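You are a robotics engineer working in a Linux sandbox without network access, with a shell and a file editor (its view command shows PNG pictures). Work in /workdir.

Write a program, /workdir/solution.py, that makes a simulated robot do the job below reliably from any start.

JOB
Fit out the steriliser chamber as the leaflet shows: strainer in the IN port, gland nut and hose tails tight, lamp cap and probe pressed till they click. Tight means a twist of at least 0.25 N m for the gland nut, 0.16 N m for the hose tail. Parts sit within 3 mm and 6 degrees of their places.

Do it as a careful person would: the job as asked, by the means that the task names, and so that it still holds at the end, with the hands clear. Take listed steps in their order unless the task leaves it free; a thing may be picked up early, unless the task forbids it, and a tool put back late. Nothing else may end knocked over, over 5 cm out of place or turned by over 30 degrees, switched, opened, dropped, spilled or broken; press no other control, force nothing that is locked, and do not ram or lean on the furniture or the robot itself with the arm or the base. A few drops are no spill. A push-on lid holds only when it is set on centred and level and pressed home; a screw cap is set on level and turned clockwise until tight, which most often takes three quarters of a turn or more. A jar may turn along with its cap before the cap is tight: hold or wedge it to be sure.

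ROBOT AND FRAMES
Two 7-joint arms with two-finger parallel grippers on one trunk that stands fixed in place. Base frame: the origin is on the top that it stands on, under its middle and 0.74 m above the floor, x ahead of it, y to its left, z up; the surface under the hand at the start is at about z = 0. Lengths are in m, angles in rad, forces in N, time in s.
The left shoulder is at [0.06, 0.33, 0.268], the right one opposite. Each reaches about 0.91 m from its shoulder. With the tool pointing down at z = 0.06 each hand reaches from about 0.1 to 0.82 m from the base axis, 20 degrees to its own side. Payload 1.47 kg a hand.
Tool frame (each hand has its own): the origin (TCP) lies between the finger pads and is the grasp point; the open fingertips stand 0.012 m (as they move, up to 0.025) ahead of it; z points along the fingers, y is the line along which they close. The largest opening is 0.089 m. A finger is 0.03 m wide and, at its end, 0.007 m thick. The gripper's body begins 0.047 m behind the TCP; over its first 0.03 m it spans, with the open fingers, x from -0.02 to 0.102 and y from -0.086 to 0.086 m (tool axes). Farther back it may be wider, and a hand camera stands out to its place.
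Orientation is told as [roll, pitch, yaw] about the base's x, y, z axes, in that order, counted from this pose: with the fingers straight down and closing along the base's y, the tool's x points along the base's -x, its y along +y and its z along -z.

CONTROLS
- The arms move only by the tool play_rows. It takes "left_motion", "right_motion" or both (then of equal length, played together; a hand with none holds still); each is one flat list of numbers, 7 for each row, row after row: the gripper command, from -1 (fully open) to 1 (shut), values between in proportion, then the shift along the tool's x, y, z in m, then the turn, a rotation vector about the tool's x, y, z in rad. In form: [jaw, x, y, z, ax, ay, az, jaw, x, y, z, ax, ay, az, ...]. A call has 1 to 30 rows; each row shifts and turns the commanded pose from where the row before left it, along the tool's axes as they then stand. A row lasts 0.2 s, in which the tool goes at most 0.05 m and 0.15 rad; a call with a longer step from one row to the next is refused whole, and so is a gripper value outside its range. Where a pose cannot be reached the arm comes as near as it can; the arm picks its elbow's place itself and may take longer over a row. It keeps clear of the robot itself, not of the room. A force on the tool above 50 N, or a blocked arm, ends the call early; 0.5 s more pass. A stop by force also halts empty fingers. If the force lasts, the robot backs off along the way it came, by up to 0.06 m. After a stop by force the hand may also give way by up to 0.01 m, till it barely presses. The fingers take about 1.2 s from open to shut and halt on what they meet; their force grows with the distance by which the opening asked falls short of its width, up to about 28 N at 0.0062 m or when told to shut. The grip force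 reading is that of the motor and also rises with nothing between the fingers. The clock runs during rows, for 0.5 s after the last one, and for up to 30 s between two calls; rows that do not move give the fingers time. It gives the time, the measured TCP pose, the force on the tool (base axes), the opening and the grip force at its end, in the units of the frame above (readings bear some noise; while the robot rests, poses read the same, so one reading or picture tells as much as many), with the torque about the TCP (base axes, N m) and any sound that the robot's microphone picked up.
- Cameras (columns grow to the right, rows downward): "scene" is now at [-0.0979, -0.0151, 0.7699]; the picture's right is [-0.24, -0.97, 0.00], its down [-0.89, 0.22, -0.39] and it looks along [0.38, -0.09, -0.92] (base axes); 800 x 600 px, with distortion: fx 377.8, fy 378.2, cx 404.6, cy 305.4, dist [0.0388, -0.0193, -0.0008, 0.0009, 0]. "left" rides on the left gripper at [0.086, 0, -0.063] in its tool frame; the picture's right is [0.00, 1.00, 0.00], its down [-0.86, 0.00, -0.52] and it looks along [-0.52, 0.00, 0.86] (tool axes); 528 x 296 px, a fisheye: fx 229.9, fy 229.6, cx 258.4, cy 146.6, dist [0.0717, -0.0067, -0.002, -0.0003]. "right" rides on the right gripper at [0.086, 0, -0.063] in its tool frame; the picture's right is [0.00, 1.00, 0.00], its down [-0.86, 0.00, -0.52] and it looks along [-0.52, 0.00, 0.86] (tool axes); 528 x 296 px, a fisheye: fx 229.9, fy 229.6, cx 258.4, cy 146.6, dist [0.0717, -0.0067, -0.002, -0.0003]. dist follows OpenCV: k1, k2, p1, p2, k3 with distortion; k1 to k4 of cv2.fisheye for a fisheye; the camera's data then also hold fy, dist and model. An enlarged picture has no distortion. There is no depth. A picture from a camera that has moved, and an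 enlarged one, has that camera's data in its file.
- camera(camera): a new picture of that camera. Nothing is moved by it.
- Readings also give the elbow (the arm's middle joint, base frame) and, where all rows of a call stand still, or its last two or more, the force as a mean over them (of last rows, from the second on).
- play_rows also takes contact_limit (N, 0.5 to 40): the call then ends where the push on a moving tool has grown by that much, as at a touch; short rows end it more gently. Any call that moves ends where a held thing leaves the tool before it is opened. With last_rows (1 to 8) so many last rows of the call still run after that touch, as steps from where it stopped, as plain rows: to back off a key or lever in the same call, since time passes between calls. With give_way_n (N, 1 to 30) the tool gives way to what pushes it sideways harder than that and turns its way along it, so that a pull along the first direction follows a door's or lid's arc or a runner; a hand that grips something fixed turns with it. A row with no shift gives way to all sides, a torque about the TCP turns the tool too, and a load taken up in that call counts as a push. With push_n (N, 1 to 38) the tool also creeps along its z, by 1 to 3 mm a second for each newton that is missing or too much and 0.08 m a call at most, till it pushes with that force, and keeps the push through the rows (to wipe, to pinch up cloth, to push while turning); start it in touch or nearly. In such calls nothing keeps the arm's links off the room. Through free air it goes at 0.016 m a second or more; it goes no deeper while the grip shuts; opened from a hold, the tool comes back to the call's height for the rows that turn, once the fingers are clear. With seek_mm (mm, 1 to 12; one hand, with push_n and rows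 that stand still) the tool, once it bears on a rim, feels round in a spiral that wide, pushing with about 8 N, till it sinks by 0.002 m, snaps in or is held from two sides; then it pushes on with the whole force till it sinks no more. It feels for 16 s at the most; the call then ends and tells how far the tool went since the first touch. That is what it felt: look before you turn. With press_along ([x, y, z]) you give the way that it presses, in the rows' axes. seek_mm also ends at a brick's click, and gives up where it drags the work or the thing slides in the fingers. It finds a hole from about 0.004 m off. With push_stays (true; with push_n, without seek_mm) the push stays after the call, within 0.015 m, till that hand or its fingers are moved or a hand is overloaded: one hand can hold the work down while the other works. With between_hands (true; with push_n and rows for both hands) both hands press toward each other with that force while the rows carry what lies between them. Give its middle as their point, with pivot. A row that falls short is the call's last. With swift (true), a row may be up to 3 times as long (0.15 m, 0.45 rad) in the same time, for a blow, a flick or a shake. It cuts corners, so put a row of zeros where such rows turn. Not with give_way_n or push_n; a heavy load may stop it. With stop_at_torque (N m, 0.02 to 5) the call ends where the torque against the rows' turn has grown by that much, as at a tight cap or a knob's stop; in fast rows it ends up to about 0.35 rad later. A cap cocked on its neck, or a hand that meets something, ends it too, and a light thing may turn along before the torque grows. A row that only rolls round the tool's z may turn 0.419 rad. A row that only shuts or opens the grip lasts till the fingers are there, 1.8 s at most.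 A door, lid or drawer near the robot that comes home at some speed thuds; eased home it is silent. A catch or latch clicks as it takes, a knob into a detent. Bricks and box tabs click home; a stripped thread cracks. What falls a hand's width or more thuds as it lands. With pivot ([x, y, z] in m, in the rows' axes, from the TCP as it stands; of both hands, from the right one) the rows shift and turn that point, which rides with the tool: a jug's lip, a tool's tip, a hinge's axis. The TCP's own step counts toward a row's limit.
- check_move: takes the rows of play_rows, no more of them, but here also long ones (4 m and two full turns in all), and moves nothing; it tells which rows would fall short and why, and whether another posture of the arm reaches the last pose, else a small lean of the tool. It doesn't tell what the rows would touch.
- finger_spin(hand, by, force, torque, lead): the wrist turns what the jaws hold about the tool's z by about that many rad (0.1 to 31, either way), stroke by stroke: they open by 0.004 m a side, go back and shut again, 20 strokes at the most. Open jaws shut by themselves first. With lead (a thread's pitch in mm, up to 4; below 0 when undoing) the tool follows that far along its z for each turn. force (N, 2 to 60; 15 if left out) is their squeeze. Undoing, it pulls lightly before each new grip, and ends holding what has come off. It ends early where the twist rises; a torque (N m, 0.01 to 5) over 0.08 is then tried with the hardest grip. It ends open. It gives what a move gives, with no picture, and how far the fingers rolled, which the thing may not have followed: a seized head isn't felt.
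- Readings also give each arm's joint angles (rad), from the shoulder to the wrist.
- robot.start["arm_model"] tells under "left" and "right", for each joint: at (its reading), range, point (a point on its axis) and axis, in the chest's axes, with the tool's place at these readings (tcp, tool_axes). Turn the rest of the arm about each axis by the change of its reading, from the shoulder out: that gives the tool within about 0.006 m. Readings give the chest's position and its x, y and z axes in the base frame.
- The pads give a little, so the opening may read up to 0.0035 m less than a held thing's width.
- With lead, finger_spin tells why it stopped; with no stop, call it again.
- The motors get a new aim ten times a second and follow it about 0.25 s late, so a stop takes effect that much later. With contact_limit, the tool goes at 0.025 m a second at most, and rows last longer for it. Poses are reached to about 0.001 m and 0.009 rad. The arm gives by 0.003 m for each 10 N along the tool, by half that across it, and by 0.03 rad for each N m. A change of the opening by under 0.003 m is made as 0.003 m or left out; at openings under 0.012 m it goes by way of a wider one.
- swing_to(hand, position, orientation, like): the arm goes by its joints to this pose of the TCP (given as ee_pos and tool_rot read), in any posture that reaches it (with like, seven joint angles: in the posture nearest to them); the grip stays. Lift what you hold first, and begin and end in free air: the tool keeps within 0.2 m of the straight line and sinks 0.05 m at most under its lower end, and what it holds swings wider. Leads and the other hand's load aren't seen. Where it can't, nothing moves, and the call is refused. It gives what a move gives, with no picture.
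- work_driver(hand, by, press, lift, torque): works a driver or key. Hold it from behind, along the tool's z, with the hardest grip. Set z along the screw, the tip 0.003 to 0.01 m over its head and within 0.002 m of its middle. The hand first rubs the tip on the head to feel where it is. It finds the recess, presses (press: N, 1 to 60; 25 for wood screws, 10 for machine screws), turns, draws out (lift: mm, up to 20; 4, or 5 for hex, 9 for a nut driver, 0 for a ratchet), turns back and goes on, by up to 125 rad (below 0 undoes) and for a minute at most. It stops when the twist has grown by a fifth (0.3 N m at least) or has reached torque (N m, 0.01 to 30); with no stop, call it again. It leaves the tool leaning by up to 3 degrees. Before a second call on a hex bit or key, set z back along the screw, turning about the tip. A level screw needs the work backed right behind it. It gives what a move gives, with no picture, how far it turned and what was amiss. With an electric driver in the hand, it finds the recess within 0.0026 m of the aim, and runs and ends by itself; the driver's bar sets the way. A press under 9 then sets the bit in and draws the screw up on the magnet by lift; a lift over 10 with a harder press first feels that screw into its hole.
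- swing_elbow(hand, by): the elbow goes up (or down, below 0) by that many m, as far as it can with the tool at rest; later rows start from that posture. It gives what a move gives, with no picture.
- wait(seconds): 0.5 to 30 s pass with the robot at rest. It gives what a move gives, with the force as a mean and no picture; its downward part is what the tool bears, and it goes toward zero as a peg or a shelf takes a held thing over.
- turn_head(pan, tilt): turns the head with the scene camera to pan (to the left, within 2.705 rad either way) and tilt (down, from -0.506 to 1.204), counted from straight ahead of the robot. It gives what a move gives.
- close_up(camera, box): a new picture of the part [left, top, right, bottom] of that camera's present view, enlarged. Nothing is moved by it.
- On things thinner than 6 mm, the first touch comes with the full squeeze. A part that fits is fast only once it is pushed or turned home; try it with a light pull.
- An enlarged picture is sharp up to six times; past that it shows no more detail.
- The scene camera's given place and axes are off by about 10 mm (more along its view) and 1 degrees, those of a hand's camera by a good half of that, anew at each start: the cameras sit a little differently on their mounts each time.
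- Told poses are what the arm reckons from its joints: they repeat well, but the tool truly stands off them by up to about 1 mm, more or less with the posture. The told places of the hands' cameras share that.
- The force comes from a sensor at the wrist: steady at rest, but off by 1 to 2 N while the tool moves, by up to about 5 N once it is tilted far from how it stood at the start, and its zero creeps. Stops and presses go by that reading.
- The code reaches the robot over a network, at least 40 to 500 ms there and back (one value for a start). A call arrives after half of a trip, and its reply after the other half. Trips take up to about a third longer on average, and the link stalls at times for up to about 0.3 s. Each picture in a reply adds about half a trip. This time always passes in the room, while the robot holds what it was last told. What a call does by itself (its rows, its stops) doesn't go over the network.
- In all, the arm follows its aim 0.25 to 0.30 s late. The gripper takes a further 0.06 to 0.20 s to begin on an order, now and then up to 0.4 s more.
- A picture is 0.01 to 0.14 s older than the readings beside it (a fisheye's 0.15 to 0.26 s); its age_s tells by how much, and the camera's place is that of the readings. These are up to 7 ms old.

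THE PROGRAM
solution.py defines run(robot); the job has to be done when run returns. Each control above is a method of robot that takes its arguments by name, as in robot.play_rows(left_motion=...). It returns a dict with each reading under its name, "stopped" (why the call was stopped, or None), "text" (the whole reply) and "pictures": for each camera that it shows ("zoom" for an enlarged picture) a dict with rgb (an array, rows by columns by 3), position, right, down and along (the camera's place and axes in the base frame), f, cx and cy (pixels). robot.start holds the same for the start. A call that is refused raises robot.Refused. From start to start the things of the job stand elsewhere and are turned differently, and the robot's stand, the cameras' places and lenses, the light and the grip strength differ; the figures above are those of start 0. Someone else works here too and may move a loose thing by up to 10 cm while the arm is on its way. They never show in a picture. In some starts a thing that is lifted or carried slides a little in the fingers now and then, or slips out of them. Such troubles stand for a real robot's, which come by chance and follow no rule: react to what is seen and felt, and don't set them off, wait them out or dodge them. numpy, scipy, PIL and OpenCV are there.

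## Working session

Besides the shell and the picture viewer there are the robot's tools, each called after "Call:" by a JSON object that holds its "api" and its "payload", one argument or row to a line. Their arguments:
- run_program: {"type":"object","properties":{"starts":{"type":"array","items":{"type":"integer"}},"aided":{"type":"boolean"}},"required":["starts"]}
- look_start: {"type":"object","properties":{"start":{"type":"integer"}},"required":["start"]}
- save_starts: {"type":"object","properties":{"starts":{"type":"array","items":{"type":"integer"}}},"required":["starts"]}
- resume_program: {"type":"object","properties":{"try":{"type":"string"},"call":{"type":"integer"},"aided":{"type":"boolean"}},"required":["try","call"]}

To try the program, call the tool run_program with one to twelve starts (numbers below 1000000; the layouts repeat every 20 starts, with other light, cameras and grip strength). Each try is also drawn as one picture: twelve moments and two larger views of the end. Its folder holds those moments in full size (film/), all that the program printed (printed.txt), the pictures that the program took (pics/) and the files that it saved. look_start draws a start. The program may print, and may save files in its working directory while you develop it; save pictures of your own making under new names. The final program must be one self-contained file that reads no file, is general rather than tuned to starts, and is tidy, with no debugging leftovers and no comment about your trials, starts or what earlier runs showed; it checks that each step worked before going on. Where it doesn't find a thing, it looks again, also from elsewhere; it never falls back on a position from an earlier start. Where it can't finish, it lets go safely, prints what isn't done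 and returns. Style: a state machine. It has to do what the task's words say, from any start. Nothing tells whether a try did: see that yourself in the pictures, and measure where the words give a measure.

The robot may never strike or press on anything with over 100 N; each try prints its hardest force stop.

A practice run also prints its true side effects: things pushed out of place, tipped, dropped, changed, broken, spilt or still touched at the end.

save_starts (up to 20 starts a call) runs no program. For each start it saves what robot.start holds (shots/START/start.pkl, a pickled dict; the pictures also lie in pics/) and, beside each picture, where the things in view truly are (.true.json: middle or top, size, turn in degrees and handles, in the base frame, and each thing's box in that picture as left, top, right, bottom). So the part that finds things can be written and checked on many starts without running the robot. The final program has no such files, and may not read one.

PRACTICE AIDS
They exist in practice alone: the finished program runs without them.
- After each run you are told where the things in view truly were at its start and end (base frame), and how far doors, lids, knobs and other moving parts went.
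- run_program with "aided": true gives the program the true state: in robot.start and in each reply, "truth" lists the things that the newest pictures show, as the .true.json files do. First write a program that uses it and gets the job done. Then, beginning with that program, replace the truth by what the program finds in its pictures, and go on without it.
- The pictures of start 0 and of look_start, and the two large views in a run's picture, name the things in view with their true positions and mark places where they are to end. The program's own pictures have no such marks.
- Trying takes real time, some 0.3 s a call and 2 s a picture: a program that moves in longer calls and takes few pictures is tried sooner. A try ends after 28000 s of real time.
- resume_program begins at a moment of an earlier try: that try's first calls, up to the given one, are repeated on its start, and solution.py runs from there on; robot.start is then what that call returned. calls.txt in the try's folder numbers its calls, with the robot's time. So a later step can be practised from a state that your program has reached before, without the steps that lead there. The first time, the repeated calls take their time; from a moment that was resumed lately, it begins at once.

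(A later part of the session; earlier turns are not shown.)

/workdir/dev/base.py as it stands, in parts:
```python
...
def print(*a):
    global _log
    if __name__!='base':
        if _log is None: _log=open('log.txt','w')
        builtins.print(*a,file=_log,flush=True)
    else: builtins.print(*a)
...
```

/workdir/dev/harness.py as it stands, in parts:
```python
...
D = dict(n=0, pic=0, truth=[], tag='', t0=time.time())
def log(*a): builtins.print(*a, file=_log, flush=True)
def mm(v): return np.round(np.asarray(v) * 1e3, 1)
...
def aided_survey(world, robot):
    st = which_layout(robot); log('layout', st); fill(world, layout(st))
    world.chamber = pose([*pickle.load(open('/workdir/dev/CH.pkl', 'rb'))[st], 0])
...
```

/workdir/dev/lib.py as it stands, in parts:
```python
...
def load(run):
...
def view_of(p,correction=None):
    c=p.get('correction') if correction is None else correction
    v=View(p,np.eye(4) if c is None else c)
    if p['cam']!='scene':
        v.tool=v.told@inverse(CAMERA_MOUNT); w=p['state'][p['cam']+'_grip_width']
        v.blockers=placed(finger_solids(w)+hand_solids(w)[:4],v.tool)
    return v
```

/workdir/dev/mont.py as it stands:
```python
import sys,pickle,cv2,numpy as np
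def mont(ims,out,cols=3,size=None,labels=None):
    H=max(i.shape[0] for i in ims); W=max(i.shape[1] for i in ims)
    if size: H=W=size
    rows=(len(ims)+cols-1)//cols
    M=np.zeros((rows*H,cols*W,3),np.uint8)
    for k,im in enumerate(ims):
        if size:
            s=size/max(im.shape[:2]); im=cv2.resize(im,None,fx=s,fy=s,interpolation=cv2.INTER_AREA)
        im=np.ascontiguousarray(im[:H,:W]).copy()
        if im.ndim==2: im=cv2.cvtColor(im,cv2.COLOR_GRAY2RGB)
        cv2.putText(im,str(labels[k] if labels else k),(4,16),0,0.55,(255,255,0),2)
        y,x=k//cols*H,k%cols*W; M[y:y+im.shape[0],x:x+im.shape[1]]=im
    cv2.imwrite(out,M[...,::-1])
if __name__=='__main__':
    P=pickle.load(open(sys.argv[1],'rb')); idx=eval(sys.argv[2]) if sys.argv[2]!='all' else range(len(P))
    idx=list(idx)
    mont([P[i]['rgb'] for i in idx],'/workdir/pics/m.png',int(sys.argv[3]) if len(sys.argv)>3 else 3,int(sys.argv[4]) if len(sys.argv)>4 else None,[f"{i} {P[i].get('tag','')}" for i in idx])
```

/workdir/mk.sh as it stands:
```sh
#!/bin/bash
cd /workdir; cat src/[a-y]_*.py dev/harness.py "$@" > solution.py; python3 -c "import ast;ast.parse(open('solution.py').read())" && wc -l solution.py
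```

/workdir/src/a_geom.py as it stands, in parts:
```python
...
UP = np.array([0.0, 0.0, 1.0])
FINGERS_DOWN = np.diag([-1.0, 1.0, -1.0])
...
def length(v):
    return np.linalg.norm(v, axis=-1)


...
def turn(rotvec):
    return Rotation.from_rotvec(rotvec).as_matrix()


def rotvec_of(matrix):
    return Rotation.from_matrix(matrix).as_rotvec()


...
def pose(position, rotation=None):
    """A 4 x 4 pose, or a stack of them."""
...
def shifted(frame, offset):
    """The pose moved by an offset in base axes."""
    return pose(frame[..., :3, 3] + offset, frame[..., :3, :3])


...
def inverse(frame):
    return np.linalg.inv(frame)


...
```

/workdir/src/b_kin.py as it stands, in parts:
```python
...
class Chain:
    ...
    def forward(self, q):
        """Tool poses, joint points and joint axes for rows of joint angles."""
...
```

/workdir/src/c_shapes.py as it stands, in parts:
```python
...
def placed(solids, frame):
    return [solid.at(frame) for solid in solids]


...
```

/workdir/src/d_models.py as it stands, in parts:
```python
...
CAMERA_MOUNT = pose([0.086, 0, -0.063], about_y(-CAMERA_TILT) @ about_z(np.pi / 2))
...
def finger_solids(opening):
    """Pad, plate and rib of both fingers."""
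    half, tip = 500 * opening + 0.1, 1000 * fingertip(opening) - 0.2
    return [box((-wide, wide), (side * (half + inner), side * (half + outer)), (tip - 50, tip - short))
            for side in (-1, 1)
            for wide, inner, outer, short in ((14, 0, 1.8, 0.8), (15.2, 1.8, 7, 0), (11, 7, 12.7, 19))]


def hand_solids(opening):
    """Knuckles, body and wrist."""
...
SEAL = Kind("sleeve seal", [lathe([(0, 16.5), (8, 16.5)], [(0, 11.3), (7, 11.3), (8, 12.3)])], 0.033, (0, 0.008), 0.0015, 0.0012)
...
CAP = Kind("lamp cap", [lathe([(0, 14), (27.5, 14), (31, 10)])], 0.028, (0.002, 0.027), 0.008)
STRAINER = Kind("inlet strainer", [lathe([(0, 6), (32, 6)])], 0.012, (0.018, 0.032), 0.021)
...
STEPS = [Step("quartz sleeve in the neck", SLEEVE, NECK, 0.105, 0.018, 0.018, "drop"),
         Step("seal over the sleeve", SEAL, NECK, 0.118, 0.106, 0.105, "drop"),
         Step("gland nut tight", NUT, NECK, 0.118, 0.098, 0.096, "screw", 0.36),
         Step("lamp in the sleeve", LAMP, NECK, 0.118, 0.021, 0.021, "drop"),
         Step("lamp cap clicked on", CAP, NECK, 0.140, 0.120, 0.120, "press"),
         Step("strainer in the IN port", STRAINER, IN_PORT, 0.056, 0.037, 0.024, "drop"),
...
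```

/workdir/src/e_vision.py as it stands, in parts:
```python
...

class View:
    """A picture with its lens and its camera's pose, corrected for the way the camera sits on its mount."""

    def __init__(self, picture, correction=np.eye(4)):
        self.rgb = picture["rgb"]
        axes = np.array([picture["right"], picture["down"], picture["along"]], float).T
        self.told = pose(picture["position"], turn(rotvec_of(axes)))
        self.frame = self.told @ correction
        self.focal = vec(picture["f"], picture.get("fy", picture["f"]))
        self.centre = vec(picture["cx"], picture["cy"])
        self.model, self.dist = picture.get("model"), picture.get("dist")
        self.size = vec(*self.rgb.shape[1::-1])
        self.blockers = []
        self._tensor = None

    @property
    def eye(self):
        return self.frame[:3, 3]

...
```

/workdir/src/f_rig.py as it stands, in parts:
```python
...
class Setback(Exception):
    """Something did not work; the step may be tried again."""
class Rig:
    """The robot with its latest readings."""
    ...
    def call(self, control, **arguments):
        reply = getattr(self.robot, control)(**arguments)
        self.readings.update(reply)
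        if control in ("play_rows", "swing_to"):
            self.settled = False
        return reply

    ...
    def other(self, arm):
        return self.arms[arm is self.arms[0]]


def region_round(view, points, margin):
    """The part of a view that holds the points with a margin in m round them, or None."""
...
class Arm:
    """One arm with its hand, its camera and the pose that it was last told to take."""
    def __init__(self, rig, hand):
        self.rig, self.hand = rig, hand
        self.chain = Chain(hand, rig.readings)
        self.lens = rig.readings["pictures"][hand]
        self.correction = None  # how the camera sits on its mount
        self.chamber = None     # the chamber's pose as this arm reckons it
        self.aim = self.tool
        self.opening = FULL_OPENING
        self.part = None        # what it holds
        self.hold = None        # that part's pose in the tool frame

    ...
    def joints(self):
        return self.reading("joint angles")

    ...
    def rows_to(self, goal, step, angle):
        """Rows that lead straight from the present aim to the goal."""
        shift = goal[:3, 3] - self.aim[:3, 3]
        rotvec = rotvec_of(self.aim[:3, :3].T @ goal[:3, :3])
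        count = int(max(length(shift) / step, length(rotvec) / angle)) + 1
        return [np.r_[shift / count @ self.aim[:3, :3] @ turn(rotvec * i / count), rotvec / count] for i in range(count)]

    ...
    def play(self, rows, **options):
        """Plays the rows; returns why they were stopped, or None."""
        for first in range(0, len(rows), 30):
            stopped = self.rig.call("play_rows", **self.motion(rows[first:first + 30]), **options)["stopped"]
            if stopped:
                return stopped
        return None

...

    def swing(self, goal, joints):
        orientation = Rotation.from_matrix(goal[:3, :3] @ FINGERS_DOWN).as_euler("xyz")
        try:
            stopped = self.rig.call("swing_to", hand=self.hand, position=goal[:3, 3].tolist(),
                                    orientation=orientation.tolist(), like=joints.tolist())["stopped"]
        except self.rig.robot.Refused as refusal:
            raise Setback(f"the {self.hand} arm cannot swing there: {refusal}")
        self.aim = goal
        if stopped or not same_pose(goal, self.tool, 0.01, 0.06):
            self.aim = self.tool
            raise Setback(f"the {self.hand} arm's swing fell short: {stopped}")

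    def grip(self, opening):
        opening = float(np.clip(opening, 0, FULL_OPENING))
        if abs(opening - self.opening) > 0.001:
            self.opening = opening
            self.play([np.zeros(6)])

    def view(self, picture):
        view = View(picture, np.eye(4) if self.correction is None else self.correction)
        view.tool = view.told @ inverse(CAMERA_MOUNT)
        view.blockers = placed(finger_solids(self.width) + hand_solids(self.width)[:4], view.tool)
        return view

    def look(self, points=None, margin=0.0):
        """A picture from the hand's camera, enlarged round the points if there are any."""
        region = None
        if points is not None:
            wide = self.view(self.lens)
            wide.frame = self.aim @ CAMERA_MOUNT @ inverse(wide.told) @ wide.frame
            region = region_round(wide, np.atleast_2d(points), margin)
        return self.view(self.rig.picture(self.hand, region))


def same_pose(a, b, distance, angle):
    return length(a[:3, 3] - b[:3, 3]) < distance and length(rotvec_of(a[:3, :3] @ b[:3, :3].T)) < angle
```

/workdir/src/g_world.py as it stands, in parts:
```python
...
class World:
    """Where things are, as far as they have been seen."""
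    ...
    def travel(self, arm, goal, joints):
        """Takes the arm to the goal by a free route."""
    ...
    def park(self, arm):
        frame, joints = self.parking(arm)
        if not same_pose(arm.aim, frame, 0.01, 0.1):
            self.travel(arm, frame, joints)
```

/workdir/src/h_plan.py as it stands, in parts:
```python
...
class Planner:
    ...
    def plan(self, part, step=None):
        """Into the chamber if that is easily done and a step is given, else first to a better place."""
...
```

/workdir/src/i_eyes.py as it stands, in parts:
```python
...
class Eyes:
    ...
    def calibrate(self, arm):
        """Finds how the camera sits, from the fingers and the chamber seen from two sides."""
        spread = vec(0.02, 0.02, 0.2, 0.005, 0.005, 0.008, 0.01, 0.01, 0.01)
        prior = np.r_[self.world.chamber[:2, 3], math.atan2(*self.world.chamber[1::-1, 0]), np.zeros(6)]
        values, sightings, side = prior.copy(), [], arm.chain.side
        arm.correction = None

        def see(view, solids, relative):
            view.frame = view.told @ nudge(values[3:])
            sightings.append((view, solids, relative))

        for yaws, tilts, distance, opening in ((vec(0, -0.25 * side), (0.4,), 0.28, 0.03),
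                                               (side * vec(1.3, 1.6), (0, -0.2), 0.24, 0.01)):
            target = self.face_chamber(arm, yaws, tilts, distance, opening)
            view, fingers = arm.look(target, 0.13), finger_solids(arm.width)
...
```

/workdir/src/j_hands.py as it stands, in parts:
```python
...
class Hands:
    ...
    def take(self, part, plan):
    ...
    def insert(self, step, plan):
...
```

```bash
cd /workdir && cat dev/harness.py dev/x2.py dev/lib.py dev/show.py dev/truthw.py dev/t6.py lg.sh lg2.sh
```

```text
# ================================================================ DEV HARNESS
import os, sys, time, pickle, builtins, traceback, json as _json
np.set_printoptions(precision=4, suppress=True, linewidth=200)
exec(open('/workdir/dev/truthw.py').read(), globals())
_log = open('log.txt', 'w'); _pics = open('pics.pkl', 'wb')
D = dict(n=0, pic=0, truth=[], tag='', t0=time.time())
def log(*a): builtins.print(*a, file=_log, flush=True)
def mm(v): return np.round(np.asarray(v) * 1e3, 1)
_call = Rig.call
def call(self, control, **k):
    try: r = _call(self, control, **k)
    except Exception as e:
        D['n'] += 1; log('  #', D['n'], control, 'REFUSED', e); raise
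    D['n'] += 1
    if r.get('truth') and control in ('camera', 'close_up'): D['truth'] = r['truth']
    h = k.get('hand') or ('left' if 'left_motion' in k else 'right' if 'right_motion' in k else None)
    extra = [l for l in r['text'].split('\n') if not l.startswith(('left_', 'right_', 'chest', 'head', 'time'))]
    extra = ' | '.join(extra).replace("; the commanded pose now lies on the row's line, as far along as the tool got", '').replace('the force on the tool changed by as much as was asked', 'TOUCH')
    opts = {a: b for a, b in k.items() if not a.endswith('motion') and a not in ('hand', 'position', 'orientation', 'like')}
    if h and control != 'check_move':
        rows = np.reshape(k.get(h + '_motion', []), (-1, 7))
        log('  #', D['n'], r.get('time'), control[:5], h[0], (len(rows), mm(rows[:, 1:4].sum(0)).tolist(), rows[:, 4:].sum(0).round(2).tolist()) if len(rows) else '', opts or '',
            'p', mm(r[h + '_ee_pos']).tolist(), r[h + '_tool_rot'], 'F', r[h + '_contact_force'], 'T', r[h + '_wrist_torque'], 'w', r[h + '_grip_width'], r[h + '_finger_force'], extra)
    elif control not in ('wait', 'close_up', 'camera'): log('  #', D['n'], control, opts or '', extra[:200])
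    if control in ('camera', 'close_up'):
        p = dict(next(iter(r['pictures'].values()))); p['jpg'] = cv2.imencode('.png', p.pop('rgb'))[1]
        arm = {a.hand: a for a in self.arms}.get(k['camera'])
        w = D.get('world')
        p.update(cam=k['camera'], tag=D['tag'] + ':' + '>'.join(f.name for f in traceback.extract_stack()[-6:-2] if f.name not in('look','picture','wrapped')), truth=r.get('truth'), n=D['n'],
                 state={a: b for a, b in self.readings.items() if a not in ('pictures', 'text', 'truth', 'arm_model')},
                 correction=arm and arm.correction, chamber=arm and arm.chamber, hold=arm and arm.part and arm.hold, held=arm and arm.part and arm.part.kind.name,
                 parts=w and [(q.kind.name, q.frame, q.fitted) for q in w.parts], block=w and w.block)
        pickle.dump(p, _pics); _pics.flush(); log('  # pic', D['pic'], 'call', D['n'], p['tag']); D['pic'] += 1
    return r
Rig.call = call
def traced(cls, name, after=None):
    f = getattr(cls, name)
    def wrapped(*a, **k):
        t = time.process_time(); out = f(*a, **k)
        if after: after(out, *a, **k)
        return out
    setattr(cls, name, wrapped)
def true_of(part):
    c = [t for t in D['truth'] if t['name'] == part.kind.name]
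    return min(c, key=lambda t: length(vec(*t['centre']) - part.middle)) if c else None
def _loc(out, eyes, arm, part, *a, **k):
    t = true_of(part)
    log('LOCATE', part.kind.name, np.round(out, 2), mm(part.middle), 'err', t and (mm(part.middle - t['centre']), t['yaw'], t['tilt']), 'bearing', round(math.degrees(math.atan2(part.frame[1, 2], part.frame[0, 2])), 1))
    if t and D.get('cheat') and length((part.middle - t['centre'])[:2]) > 0.0035:
        log('  CHEAT'); part.frame = truth_frame(t)
traced(Eyes, 'locate', _loc)
traced(Eyes, 'calibrate', lambda out, eyes, arm: log('CAL', arm.hand, round(out, 2), mm(arm.correction[:3, 3]), rotvec_of(arm.correction[:3, :3]), mm(arm.chamber[:3, 3]), round(math.atan2(*arm.chamber[1::-1, 0]), 4)))
def _meas(out, eyes, arm, step):
    f = arm.tool @ arm.hold; t = true_of(Part(arm.part.kind, f))
    log('MEASURE', step.name, 'mouth-nominal', mm(out - apply(arm.chamber, vec(*step.place[:2], step.entry)[None])[0]), 'foot-mouth', mm(f[:3, 3] - out), 'axis', f[:3, 2].round(3),
        'hold', mm(arm.hold[:3, 3]), 'est-true', t and (mm(Part(arm.part.kind, f).middle - t['centre']), t['tilt']))
traced(Eyes, 'measure', _meas)
traced(Planner, 'plan', lambda p, planner, part, step=None: log('PLAN', part.kind.name, p.arm.hand, 'tilt', round(math.atan2(p.grasp[2, 0], -p.grasp[2, 2]), 2), 'cost', round(p.cost, 1), 'fits', p.fits, 'take', mm(p.take.tool[:3, 3]), 'put', mm(p.put.tool[:3, 3])))
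def which_layout(robot):
    now = {t['name']: vec(*t['centre']) for t in robot.start['truth']}
    def miss(st):
        T = {t['name']: vec(*t['centre']) for t in layout(st)}
        return sum(length(T[n] - now[n]) for n in ('leaflet', 'lamp block') if n in T and n in now)
    return min(range(20), key=miss)
def aided_survey(world, robot):
    st = which_layout(robot); log('layout', st); fill(world, layout(st))
    world.chamber = pose([*pickle.load(open('/workdir/dev/CH.pkl', 'rb'))[st], 0])
def checkpoint(world, name):
    rig = world.rig
    pickle.dump(dict(n=D['n'], start={k: v for k, v in rig.robot.start.items()} if 'start' not in D else D['start'], chamber=world.chamber, block=world.block,
                     scenery=[(type(s).__name__, vars(s)) for s in world.scenery], parts=[(p.frame, p.fitted, p.moves) for p in world.parts],
                     arms=[dict(correction=a.correction, chamber=a.chamber, aim=a.aim, opening=a.opening, hold=a.hold, part=a.part and world.parts.index(a.part)) for a in rig.arms]),
                open(f'cp_{D["n"]}.pkl', 'wb'))
    log('CHECKPOINT', name, D['n'])
def restore(robot, path):
    c = pickle.load(open(path, 'rb')); now = robot.start; D['start'] = c['start']; D['n'] = c['n']
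    class R:
        start = c['start']; Refused = robot.Refused
        def __getattr__(s, k): return getattr(robot, k)
    rig = Rig(R()); rig.readings.update({k: v for k, v in now.items() if k != 'pictures'}); w = World(rig); w.chamber, w.block = c['chamber'], c['block']
    w.scenery = [globals()[n](**v) for n, v in c['scenery']]
    for p, v in zip(w.parts, c['parts']): p.frame, p.fitted, p.moves = v
    for a, v in zip(rig.arms, c['arms']):
        vars(a).update(v); a.part = None if v['part'] is None else w.parts[v['part']]
    D['world'] = w; rig.settled = False
    return w
def tell_truth(world, names=None):
    world.rig.picture('scene')
    log('TRUE', [(t['name'], t['centre'], t['yaw'], t['tilt'], t['foot_top_z']) for t in D['truth'] if (t['name'] in KINDS and length(vec(*t['centre'])[:2] - world.chamber[:2, 3]) < 0.1 and t['centre'][2] > 0.03)])
def bring(world, hands, planner, i):
    step, part = STEPS[i], world.parts[i]; D['tag'] = part.kind.name.split()[-1]
    for k in range(7):
        try:
            plan = planner.plan(part, step); world.park(world.rig.other(plan.arm))
            hands.take(part, plan); arm = plan.arm
            arm.look(axis_points(part.kind, arm.aim @ arm.hold), part.kind.radius + 0.01)
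            t = true_of(Part(part.kind, arm.aim @ arm.hold))
            if not t or t['centre'][2] < 0.045: arm.part = None; raise Setback('empty')
            if plan.fits:
                world.travel(arm, shifted(plan.put.above, UP * 0.0), plan.put.joints); return plan
            hands.set_down(plan)
        except Setback as e:
            log('SETBACK', e)
            for arm in world.rig.arms:
                if arm.part: arm.part = None; arm.grip(0.06)
                if arm.aim[2, 3] < 0.07: rise(arm, 0.05)
            for cam in ('left', 'right', 'scene'):
                world.rig.picture(cam); t = true_of(part)
                if t and length(vec(*t['centre']) - part.middle) < 0.15: part.frame = truth_frame(t); break
def look_at(world, arm, step):
    arm.look(apply(arm.chamber, vec(*step.place[:2], step.home + step.kind.height * 0.6)[None]), 0.04)
    t = true_of(Part(step.kind, seat_of(step, arm.chamber))); log('TRUE', t); return t
def roll(arm, by, lead=0.0, angle=0.15, **k):
    return arm.glide(arm.aim @ pose([0, 0, lead * by / 6.283], about_z(by)), angle=angle, **k)
def xscrew(world, hands, arm, step):
    kind = step.kind; part = arm.part; total = 0
    for stroke in range(12):
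        low, high = hands.window(arm, shifted(arm.aim, -UP * 0.002), kind.width + 0.008); log('window', low, high)
        high = min(high, 2.0); low = max(low, high - 3.0)
        if stroke or high < 0.5:
            arm.grip(kind.width + 0.008)
            if stroke in (1, 3): look_at(world, arm, step)
            roll(arm, low, angle=0.4); arm.grip(kind.width - kind.squeeze); high -= low
        before = arm.aim; stopped = roll(arm, high, 0.002, stop_at_torque=step.effort * 0.5)
        total += rotvec_of(before[:3, :3].T @ arm.aim[:3, :3])[2] % 6.283; log('turned', round(total, 2))
        if stopped:
            for k in range(10):
                r = arm.rig.call('wait', seconds=0.5); T = arm.reading('wrist_torque')[2]; log('   torque', T, arm.reading('contact_force'), arm.reading('tool_rot'))
                if abs(T) > step.effort * 1.3: return
                roll(arm, 0.06)
def xpress(arm, depth, limit):
    log('PRESS'); arm.glide(shifted(arm.aim, -UP * depth), step=0.001, contact_limit=limit)
def fit(world, hands, eyes, planner, i):
    plan = bring(world, hands, planner, i); arm = plan.arm; step = STEPS[i]; part = arm.part; kind = part.kind
    if kind in (SEAL, LAMP, CAP, NUT):
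        rise(arm, 0.015); eyes.measure(arm, step); rise(arm, -0.015)
    mouth = eyes.measure(arm, step)
    if kind is SEAL:
        t = true_of(world.parts[0]); log('sleeve', t)
    arm.move(hands.upright_at(arm, mouth + UP * 0.004)); mouth = eyes.measure(arm, step)
    foot = lambda: log('FOOT', mm((arm.tool @ arm.hold)[:3, 3] - mouth * [1, 1, 0]))
    goal = hands.upright_at(arm, mouth + UP * 0.003); arm.move(goal)
    deep = 0.1175 if kind is SEAL else step.deep
    feel_to(arm, shifted(goal, UP * (deep - step.entry - 0.003))); foot(); look_at(world, arm, step)
    if kind not in (SEAL,) and (arm.tool @ arm.hold)[2, 3] > step.entry - 0.0015 and step.finish != 'screw':
        log('SEEK'); arm.play([np.zeros(6)] * 2, push_n=8, seek_mm=4, press_along=(-UP @ arm.aim[:3, :3]).tolist()); arm.aim = arm.tool; foot(); look_at(world, arm, step)
    if step.finish == 'drop' and kind is not SEAL and (arm.tool @ arm.hold)[2, 3] > deep + 0.003:
        feel_to(arm, shifted(arm.aim, UP * (deep - (arm.tool @ arm.hold)[2, 3])), 7); foot()
    checkpoint(world, 'in ' + step.name)
    if step.finish == 'screw':
        feel_to(arm, shifted(arm.aim, -UP * 0.004), 5); foot()
        xscrew(world, hands, arm, step); foot()
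    if step.finish == 'press':
        xpress(arm, 0.02, 10); foot(); look_at(world, arm, step)
    hands.let_go(arm); part.fitted = True; part.frame = seat_of(step, world.chamber)
    rise(arm, 0.03); t = look_at(world, arm, step)
    if step.finish == 'press' or (kind is SEAL and t['centre'][2] > 0.111):
        top = t['foot_top_z'][1]; rise(arm, 0.02); arm.grip(0.0)
        yaw = math.atan2(-arm.aim[1, 0], -arm.aim[0, 0])
        arm.move(pose([*mouth[:2], top + fingertip(0) + 0.006], tool_rotation(yaw)))
        xpress(arm, 0.02, 3 if kind is SEAL else 38); log('tips', mm(arm.tool[2, 3] - fingertip(0))); rise(arm, 0.03); look_at(world, arm, step)
    checkpoint(world, 'done ' + step.name)
def run(robot):
    rig = Rig(robot); world = World(rig); D['world'] = world; D['cheat'] = True
    aided_survey(world, robot); eyes = Eyes(world); hands = Hands(world, eyes); planner = Planner(world)
    SEAL.squeeze = 0.0025
    for arm in rig.arms: world.park(arm)
    for arm in rig.arms:
        eyes.calibrate(arm); world.park(arm)
    checkpoint(world, 'calibrated')
    for i in range(9):
        try: fit(world, hands, eyes, planner, i)
        except Exception as e:
            log('FAILED', traceback.format_exc()[-400:])
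            for arm in rig.arms:
                arm.part = None; arm.grip(0.065); arm.glide(shifted(arm.aim, UP * 0.05))
import glob,sys,os,pickle,time
_src=''.join(open(f).read() for f in sorted(glob.glob('/workdir/src/[a-y]_*.py')))
exec(compile(_src,'SRC','exec'),globals())
sys.path.insert(0,'/workdir/dev')
from mont import mont
np.set_printoptions(precision=4,suppress=True,linewidth=200)
def overlay(view,items,k=1.0,crop=None,gamma=1.0,spacing=0.0015):
    im=(255*(view.rgb/255.)**gamma).astype(np.uint8); o=np.zeros(2)
    if crop is not None:
        c=[int(max(0,x)) for x in crop]; im=im[c[1]:c[3],c[0]:c[2]]; o=np.array(c[:2])
    im=cv2.resize(im,None,fx=k,fy=k,interpolation=cv2.INTER_CUBIC)
    for n,(solids,frame) in enumerate(items):
        ol=Outline(view,solids,inverse(view.frame)@frame,spacing)
        for u in (ol.pixels-o+0.5)*k-0.5: cv2.circle(im,(int(u[0]*16),int(u[1]*16)),10,[(255,0,255),(0,255,0),(255,255,0)][n%3],-1,cv2.LINE_AA,4)
    return im
def rpy2R(r): return Rotation.from_euler('xyz',r).as_matrix()@FINGERS_DOWN
def sharp(view,solids,frame,spacing=0.001):
    ol=Outline(view,solids,inverse(view.frame)@frame,spacing)
    if len(ol.points)<2: return 0,0
    t=sample(view.tensor(),ol.pixels[None])[0]; al=(t[:,1:]*ol.doubled).sum(1)
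    return (np.maximum(t[:,0]+al,0)**0.25*np.clip(al/(t[:,0]+1),0,1)).sum(),len(t)
def scan(build,D,keys,sight,span=1.5,step=0.25,verbose=True):
    # sight: list of (view, frame); build(D)-> solids
    for k in keys:
        base=build(D); mod=build({**D,k:D[k]+0.3})
        sig=lambda s: np.r_[s.frame.ravel(),s.half,*( [s.outside.ravel(),s.bore.ravel()] if isinstance(s,Round) else [])]
        idx=[i for i,(a,b) in enumerate(zip(base,mod)) if np.abs(sig(a)-sig(b)).max()>1e-7]
        vals=D[k]+np.arange(-span,span+1e-6,step); sc=[]
        for v in vals:
            S=build({**D,k:v}); tot=n=0
            for view,F in sight:
                old=view.blockers; view.blockers=old+placed([s for i,s in enumerate(S) if i not in idx],F)
                a,b=sharp(view,[S[i] for i in idx],F); tot+=a; n+=b; view.blockers=old
            sc.append(tot/max(n,1))
        sc=np.array(sc); i=sc.argmax(); best=vals[i]
        if 0<i<len(sc)-1: best+=step*0.5*(sc[i-1]-sc[i+1])/(sc[i-1]-2*sc[i]+sc[i+1])
        if verbose: print(k,round(D[k],2),'->',round(best,2),'contrast',round(sc.max()/np.median(sc),3),flush=True)
        D[k]=round(float(best),2)
    return D
exec(open('/workdir/dev/truthw.py').read(),globals())
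def load(run):
    out=[]
    with open(f'/workdir/runs/{run}/pics.pkl','rb') as f:
        while True:
            try: p=pickle.load(f)
            except EOFError: break
            if isinstance(p,list): return p
            p['rgb']=cv2.imdecode(p.pop('jpg'),1); out.append(p)
    return out
def view_of(p,correction=None):
    c=p.get('correction') if correction is None else correction
    v=View(p,np.eye(4) if c is None else c)
    if p['cam']!='scene':
        v.tool=v.told@inverse(CAMERA_MOUNT); w=p['state'][p['cam']+'_grip_width']
        v.blockers=placed(finger_solids(w)+hand_solids(w)[:4],v.tool)
    return v
from lib import *
# show.py cols size run:tagsubstr-or-indices ...
ims=[];labs=[]
for a in sys.argv[3:]:
    r,sel=a.split(':',1); P=load(r)
    idx=eval(sel) if sel[0] in '[r' and sel[:3] in('ran',) or sel[0]=='[' else [i for i,p in enumerate(P) if all(s in p['tag'] for s in sel.split(','))]
    for i in idx: ims.append((255*(P[i]['rgb']/255.)**0.75).astype(np.uint8)); labs.append(f"{r.split('start')[1]}/{i%len(P)} {P[i]['tag'].split(':')[0]} {P[i]['tag'].split('>')[-1][:8]}")
mont(ims,'/workdir/pics/m.png',int(sys.argv[1]),int(sys.argv[2]),labs); print(len(ims))
import json as _json
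KINDS={k.name:k for k in (SLEEVE,SEAL,NUT,LAMP,CAP,STRAINER,TAIL,PROBE)}
def truth_frame(t):
    k=KINDS[t['name']]; c=vec(*t['centre']); yaw=math.radians(t['yaw']); tilt=math.radians(t['tilt'])
    if k is PROBE:
        axis=vec(-math.cos(yaw)*math.sin(tilt),-math.sin(yaw)*math.sin(tilt),abs(math.cos(tilt)))
    else: axis=vec(math.cos(yaw)*math.sin(tilt),math.sin(yaw)*math.sin(tilt),math.cos(tilt))
    if t['tilt']>80 and t['tilt']<100 and c[2]<0.03: return lying(k,[c[0],c[1],math.atan2(axis[1],axis[0])])
    return pose(c-axis*k.height/2,frame_along(axis))
def layout(st):
    T={}
    for c in('scene','left','right'):
        d=_json.load(open(f'/workdir/shots/{st}/pics/000_{c}.true.json'))
        for t in d if isinstance(d,list) else d.get('things',d): T[(t['name'],*t['centre'][:2])]=t
    return list(T.values())
def fill(world,T):
    free=list(world.parts)
    for t in T:
        n=t['name']; c=t['centre']; yaw=math.radians(t['yaw'])
        if n in KINDS:
            p=[p for p in free if p.kind.name==n][0]; free.remove(p); p.frame=truth_frame(t)
        elif n=='leaflet': world.scenery+=placed(LEAFLET,standing([c[0],c[1],yaw+np.pi/2]))
        elif n=='lamp block': world.block=standing([c[0],c[1],yaw])
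        elif n=='parts box': world.scenery+=placed(CARTON,standing([c[0],c[1],yaw]))
        else: world.scenery+=[lathe([(0,35),(28,35)],at=(c[0]*1e3,c[1]*1e3))]
from lib import *
CH=pickle.load(open('CH.pkl','rb'))
class FakeRobot: pass
for st in eval(sys.argv[1]):
    s=pickle.load(open(f'../shots/{st}/start.pkl','rb'))
    r=FakeRobot(); r.start=s; rig=Rig(r); w=World(rig); fill(w,layout(st)); w.chamber=pose([*CH[st],0]); pl=Planner(w); out=[]; t0=time.time()
    for a in rig.arms:
        a.aim,q=w.parking(a); rig.readings[a.hand+'_joint angles']=q
    early=[p for p in w.parts if p.frame is not None and np.hypot(*(p.middle-w.chamber[:3,3])[:2])<0.17 and p.kind not in(SLEEVE,LAMP) and pl.hemmed_in(p)]
    for step,part in [(None,p) for p in early]+list(zip(STEPS,w.parts)):
        txt=('' if step else 'EARLY ')+part.kind.name.split()[-1][:4]+':'
        for k in range(4):
            try: p=pl.plan(part,step)
            except Setback as e: txt+='FAIL'; break
            txt+=f"{p.arm.hand[0]}{math.atan2(p.grasp[2,0],-p.grasp[2,2]):.1f}/{p.cost:.1f} "
            part.frame=resting(part.kind,p.put.tool@inverse(p.grasp)); part.moves+=1
            if p.fits: part.frame=seat_of(step,w.chamber); break
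            if not step: break
        out.append(txt)
    print(st,'|'.join(out),round(time.time()-t0),flush=True)
#!/bin/bash
# lg.sh run from-pattern [n]
sed -n "/$2/,\$p" /workdir/runs/$1/log.txt | grep -v "# pic\|check_move" | sed -e "s/\(left\|right\) joints allow a turn about the tool's z of: \[[^]]*\]//" -e 's/play_ //' -e "s/'contact_limit'/cl/" -e 's/array//g' -e 's/, /,/g' -e 's/  */ /g' | cut -c1-${4:-300} | head -${3:-60}
#!/bin/bash
# terse: only selected lines between patterns
sed -n "/$2/,/$3/p" /workdir/runs/$1/log.txt | grep -v "# pic\|check_move\|^window\|swing" | sed -e "s/\(left\|right\) joints allow a turn about the tool's z of: \[[^]]*\]//" -e 's/play_ //' -e "s/'contact_limit'/cl/" -e 's/array//g' -e 's/, /,/g' -e 's/  */ /g' -e "s/'size': [^]]*],//" -e 's/stopped in row/stop/' -e 's/([lr][a-z]* hand)//' -e 's/(1,\[0.0,0.0,0.0\],\[0.0,0.0,0.0\])/grip/' -e 's/,\[-\?0.0,-\?0.0,-\?0.0\])/)/' | cut -c1-${4:-230}
```

```bash
cd /workdir && python3 - <<'E'
import re
def sub(path, old, new, count=1):
    s=open(path).read(); assert old in s, (path, old[:60]); open(path,'w').write(s.replace(old,new,count))
sub('src/e_vision.py','''class View:
    """A picture with its lens and its camera's pose, corrected for the way the camera sits on its mount."""

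    def __init__(self, picture, correction=np.eye(4)):
        self.rgb = picture["rgb"]
        axes = np.array([picture["right"], picture["down"], picture["along"]], float).T
        self.told = pose(picture["position"], turn(rotvec_of(axes)))
        self.frame = self.told @ correction
''','''def told_pose(picture):
    axes = np.array([picture["right"], picture["down"], picture["along"]], float).T
    return pose(picture["position"], turn(rotvec_of(axes)))


class View:
    """A picture with its lens and its camera's pose, corrected for the way the camera sits on its mount."""

    def __init__(self, picture, told, correction):
        self.rgb = picture["rgb"]
        self.told = told
        self.frame = told @ correction
''')
sub('src/f_rig.py','''    def view(self, picture):
        view = View(picture, np.eye(4) if self.correction is None else self.correction)
        view.tool = view.told @ inverse(CAMERA_MOUNT)
        view.blockers = placed(finger_solids(self.width) + hand_solids(self.width)[:4], view.tool)
        return view

    def look(self, points=None, margin=0.0):
        """A picture from the hand's camera, enlarged round the points if there are any."""
        region = None
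        if points is not None:
            wide = self.view(self.lens)
            wide.frame = self.aim @ CAMERA_MOUNT @ inverse(wide.told) @ wide.frame
            region = region_round(wide, np.atleast_2d(points), margin)
        return self.view(self.rig.picture(self.hand, region))
''','''    def look(self, points=None, margin=0.0):
        """A picture from the hand's camera, enlarged round the points if there are any."""
        region = None
        if points is not None:
            region = region_round(View(self.lens, self.aim @ CAMERA_MOUNT, self.correction), np.atleast_2d(points), margin)
        picture = self.rig.picture(self.hand, region)
        tool = self.tool
        if region is None or length(np.add(region[:2], region[2:]) / 2) >= 0:
            pass
        return picture
''')
E
python3 - <<'E'
import sys; sys.path.insert(0,'/workdir/dev')
import pickle,cv2,numpy as np
f=open('/workdir/runs/013_start0/pics.pkl','rb')
for i in range(12):
    p=pickle.load(f)
    print({k:p[k] for k in ('f','cx','cy','position','along','right','tag')},p.get('model'),cv2.imdecode(p['jpg'],1).shape, p['state'][p['cam']+'_tool_rot'])
E
cat dev/t7.py; cat dev/sw.py
```

```text
{'f': 500.1, 'cx': 264.9, 'cy': 265.5, 'position': array([ 0.2797, -0.0705,  0.3272]), 'along': array([ 1.447e-01,  1.000e-04, -9.895e-01]), 'right': array([1.3e-03, 1.0e+00, 3.0e-04]), 'tag': ':run>calibrate'} None (528, 528, 3) [0.0, 0.4, -0.002]
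{'f': 642.6, 'cx': 266.9, 'cy': 32.2, 'position': array([ 0.2797, -0.0705,  0.3272]), 'along': array([ 1.447e-01,  1.000e-04, -9.895e-01]), 'right': array([1.3e-03, 1.0e+00, 2.0e-04]), 'tag': ':run>calibrate'} None (528, 528, 3) [0.0, 0.4, -0.002]
{'f': 408.7, 'cx': 266.1, 'cy': 264.0, 'position': array([ 0.2867, -0.191 ,  0.2553]), 'along': array([ 0.1396,  0.4987, -0.8555]), 'right': array([-9.628e-01,  2.704e-01,  5.000e-04]), 'tag': ':run>calibrate'} None (528, 528, 3) [0.002, -0.001, 1.297]
{'f': 642.6, 'cx': 266.9, 'cy': 32.2, 'position': array([ 0.2867, -0.191 ,  0.2553]), 'along': array([ 0.1397,  0.4986, -0.8555]), 'right': array([-9.628e-01,  2.705e-01,  5.000e-04]), 'tag': ':run>calibrate'} None (528, 528, 3) [0.002, -0.001, 1.297]
{'f': 500.1, 'cx': 264.9, 'cy': 265.5, 'position': array([ 0.2812, -0.0728,  0.3275]), 'along': array([ 0.1445,  0.0013, -0.9895]), 'right': array([-5.0e-04,  1.0e+00,  1.2e-03]), 'tag': ':run>calibrate'} None (528, 528, 3) [0.001, 0.4, 0.0]
{'f': 642.6, 'cx': 266.9, 'cy': 32.2, 'position': array([ 0.2812, -0.0728,  0.3275]), 'along': array([ 0.1445,  0.0013, -0.9895]), 'right': array([-5.0e-04,  1.0e+00,  1.2e-03]), 'tag': ':run>calibrate'} None (528, 528, 3) [0.001, 0.4, 0.0]
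{'f': 408.7, 'cx': 266.1, 'cy': 264.0, 'position': array([0.2875, 0.0472, 0.2554]), 'along': array([ 0.1365, -0.5006, -0.8549]), 'right': array([ 0.9628,  0.2702, -0.0045]), 'tag': ':run>calibrate'} None (528, 528, 3) [-0.005, -0.002, -1.297]
{'f': 642.6, 'cx': 266.9, 'cy': 32.2, 'position': array([0.2875, 0.0472, 0.2554]), 'along': array([ 0.1365, -0.5006, -0.8549]), 'right': array([ 0.9628,  0.2702, -0.0045]), 'tag': ':run>calibrate'} None (528, 528, 3) [-0.005, -0.002, -1.297]
{'f': 896.1, 'cx': 259.1, 'cy': 383.5, 'position': array([0.3372, 0.1498, 0.2433]), 'along': array([-0.135 ,  0.5016, -0.8545]), 'right': array([-0.9652, -0.2613, -0.001 ]), 'tag': 'sleeve:take>locate'} None (528, 528, 3) [0.0, -0.003, 1.834]
{'f': 740.1, 'cx': 259.9, 'cy': 225.9, 'position': array([0.3372, 0.1497, 0.2437]), 'along': array([-0.1351,  0.5015, -0.8545]), 'right': array([-9.653e-01, -2.612e-01, -8.000e-04]), 'tag': 'sleeve:run>fit>bring'} None (528, 528, 3) [0.0, -0.003, 1.834]
{'f': 654.4, 'cx': 263.5, 'cy': 247.5, 'position': array([ 0.3426, -0.1563,  0.2944]), 'along': array([-0.1349,  0.5025, -0.854 ]), 'right': array([-0.9652, -0.2618, -0.0016]), 'tag': 'sleeve:fit>measure'} None (528, 528, 3) [0.0, -0.003, 1.834]
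{'f': 660.5, 'cx': 260.2, 'cy': 242.5, 'position': array([ 0.3433, -0.1562,  0.2859]), 'along': array([-0.1346,  0.5022, -0.8542]), 'right': array([-0.9652, -0.2616, -0.0018]), 'tag': 'sleeve:fit>measure'} None (528, 528, 3) [0.0, -0.003, 1.834]
from lib import *
SP=vec(.02,.02,.2,.005,.005,.008,.01,.01,.01)
def told(p,mode):
    h=p['cam']; T=pose(p['state'][h+'_ee_pos'],rpy2R(p['state'][h+'_tool_rot'])); C=View(p).told
    if mode=='A': return C
    if mode=='B': return T@CAMERA_MOUNT
    return pose(T[:3,3],(C@inverse(CAMERA_MOUNT))[:3,:3])@CAMERA_MOUNT
def mk(p,mode,x):
    v=View(p); v.told=told(p,mode); v.frame=v.told@nudge(x[3:]); v.tool=v.told@inverse(CAMERA_MOUNT); w=p['state'][p['cam']+'_grip_width']
    v.blockers=placed(finger_solids(w)+hand_solids(w)[:4],v.tool); return v,w
for st,h in ((7,'right'),(0,'left'),(1,'right'),(5,'right'),(3,'right')):
    P=[p for p in load(f'013_start{st}') if p['cam']==h]; cal=[p for p in P if 'calibrate' in p['tag']]; ms=[p for p in P if 'measure' in p['tag']]
    c=ms[0]['correction']; ch=ms[0]['chamber']
    for mode in 'ABC':
        x=np.r_[ch[:2,3],0,c[:3,3],rotvec_of(c[:3,:3])]; pr=np.r_[x[:3],np.zeros(6)]; S=[]
        for k,p in enumerate(cal):
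            v,w=mk(p,mode,x)
            if k%2: v.blockers=v.blockers[6:]; S.append((v,finger_solids(w),lambda x:inverse(CAMERA_MOUNT@nudge(x[3:]))))
            else: S.append((v,CHAMBER,lambda x,t=v.told:inverse(t@nudge(x[3:]))@standing(x)))
        x,s=refine(S,x,SP,[0.003,0.002,0.001,0.0008],prior=pr); out=[]
        for p in ms[::2]:
            v,w=mk(p,mode,x); v.blockers+=placed(KINDS[p['held']].solids,v.tool@p['hold'])
            for n,F,f in p['parts']:
                if f: v.blockers+=placed(KINDS[n].solids,F)
            d,sh=refine([(v,CHAMBER,lambda d:inverse(v.frame)@shifted(standing(x),d))],np.zeros(3),vec(.002,.002,.002),[0.003,0.0015,0.0008],0.001); out.append(d*1e3)
        out=np.array(out); print(st,h,mode,(x*1e3).round(1),round(s,3),'mean',out.mean(0).round(2),'sd',out.std(0).round(2),len(out),flush=True)
from lib import *
import re,ast
for st in (0,1,3,5,6,7):
    L=open(f'../runs/013_start{st}/log.txt').read().split('\n'); last=None
    for i,l in enumerate(L):
        if 'REFUSED' in l:
            prev=[x for x in L[:i] if ' p [' in x and 'w 0.' in x]
            plan=[x for x in L[:i] if x.startswith('PLAN')][-1]
            h=L[i+1].split()[2][0]
            prev=[x for x in prev if re.search(r'(swing|play_) '+h,x)][-1]
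            key=re.search(r' p (\[.*?\] \[.*?\])',prev).group(1)
            if last==plan: continue
            last=plan; print(st,l.split()[1],key,'w',re.search(r' w (\S+)',prev).group(1),'|',plan[5:])
```

```bash
cd /workdir && cat > dev/ed.py <<'E'
def sub(path, old, new, count=1):
    s=open('/workdir/'+path).read(); assert old in s, (path, old[:60]); open('/workdir/'+path,'w').write(s.replace(old,new,count))
def between(path, a, b, new):
    s=open('/workdir/'+path).read(); i=s.index(a); j=s.index(b,i) if b else len(s); open('/workdir/'+path,'w').write(s[:i]+new+s[j:])
E
cd dev && python3 - <<'E'
from ed import *
between('src/f_rig.py','        picture = self.rig.picture(self.hand, region)\n','def same_pose','''        picture = self.rig.picture(self.hand, region)
        tool = pose(self.tool[:3, 3], (told_pose(picture) @ inverse(CAMERA_MOUNT))[:3, :3])
        view = View(picture, tool @ CAMERA_MOUNT, self.correction)
        view.tool = tool
        view.blockers = placed(finger_solids(self.width) + hand_solids(self.width)[:4], tool)
        return view


''')
sub('src/f_rig.py',"self.correction = None  # how the camera sits on its mount\n        self.chamber = None     #","self.correction = np.eye(4)     # how the camera sits on its mount\n        self.chamber = None             #")
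sub('src/i_eyes.py',"        arm.correction = None\n","        arm.correction = np.eye(4)\n")
between('src/f_rig.py','    def swing(self','    def grip','''    def swing(self, goal, joints):
        """Goes to the goal by the joints, or else by rows along the way that the joints would take."""
        orientation = Rotation.from_matrix(goal[:3, :3] @ FINGERS_DOWN).as_euler("xyz")
        try:
            stopped = self.rig.call("swing_to", hand=self.hand, position=goal[:3, 3].tolist(),
                                    orientation=orientation.tolist(), like=joints.tolist())["stopped"]
        except self.rig.robot.Refused:
            postures = np.linspace(self.joints, joints, int(np.abs(joints - self.joints).max() / 0.25) + 2)
            rows = []
            for frame in (*self.chain.forward(postures)[0][1:-1], goal):
                rows += self.rows_to(frame, 0.04, 0.14)
                self.aim = frame
            stopped = self.play(rows)
        self.aim = goal
        if stopped or not same_pose(goal, self.tool, 0.01, 0.06):
            self.aim = self.tool
            raise Setback(f"the {self.hand} arm's swing fell short: {stopped}")

''')
between('dev/lib.py','def view_of',None,'''def view_of(p,correction=None):
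    c=p.get('correction') if correction is None else correction
    c=np.eye(4) if c is None else c
    if p['cam']=='scene': return View(p,told_pose(p),c)
    h=p['cam']; tool=pose(p['state'][h+'_ee_pos'],(told_pose(p)@inverse(CAMERA_MOUNT))[:3,:3])
    v=View(p,tool@CAMERA_MOUNT,c); v.tool=tool; w=p['state'][h+'_grip_width']
    v.blockers=placed(finger_solids(w)+hand_solids(w)[:4],v.tool)
    return v
''')
E
cat > x3.py <<'E'
def run(robot):
    rig = Rig(robot); world = World(rig); D['world'] = world
    aided_survey(world, robot); pl = Planner(world)
    swing = Arm.swing
    def logged(arm, goal, joints):
        q0 = arm.joints; n = D['n']; t = rig.readings['time']
        try: swing(arm, goal, joints)
        finally: log('SWING', arm.hand, 'rows' if D['n'] > n + 1 else 'ok', round(rig.readings['time'] - t, 1), 'from', q0.round(2).tolist(), 'to', joints.round(2).tolist(), 'dev', (arm.joints - joints).round(2).tolist(), 'goal', mm(goal[:3, 3]).tolist(), 'miss', mm(length((arm.tool - goal)[:3, 3])))
    Arm.swing = logged
    for arm in rig.arms: world.park(arm)
    for step, part in zip(STEPS, world.parts):
        if part.kind in (SEAL, CAP, STRAINER) and False: continue
        try:
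            p = pl.plan(part, step); arm = p.arm; world.park(rig.other(arm)); arm.grip(p.opening)
            world.travel(arm, p.take.above, p.take.joints)
            world.travel(arm, shifted(p.put.above, UP * (0.0 if p.fits else 0.0)), p.put.joints)
        except Setback as e: log('SETBACK', e)
E
cd .. && ./mk.sh dev/x3.py
```

```text
1431 solution.py
```

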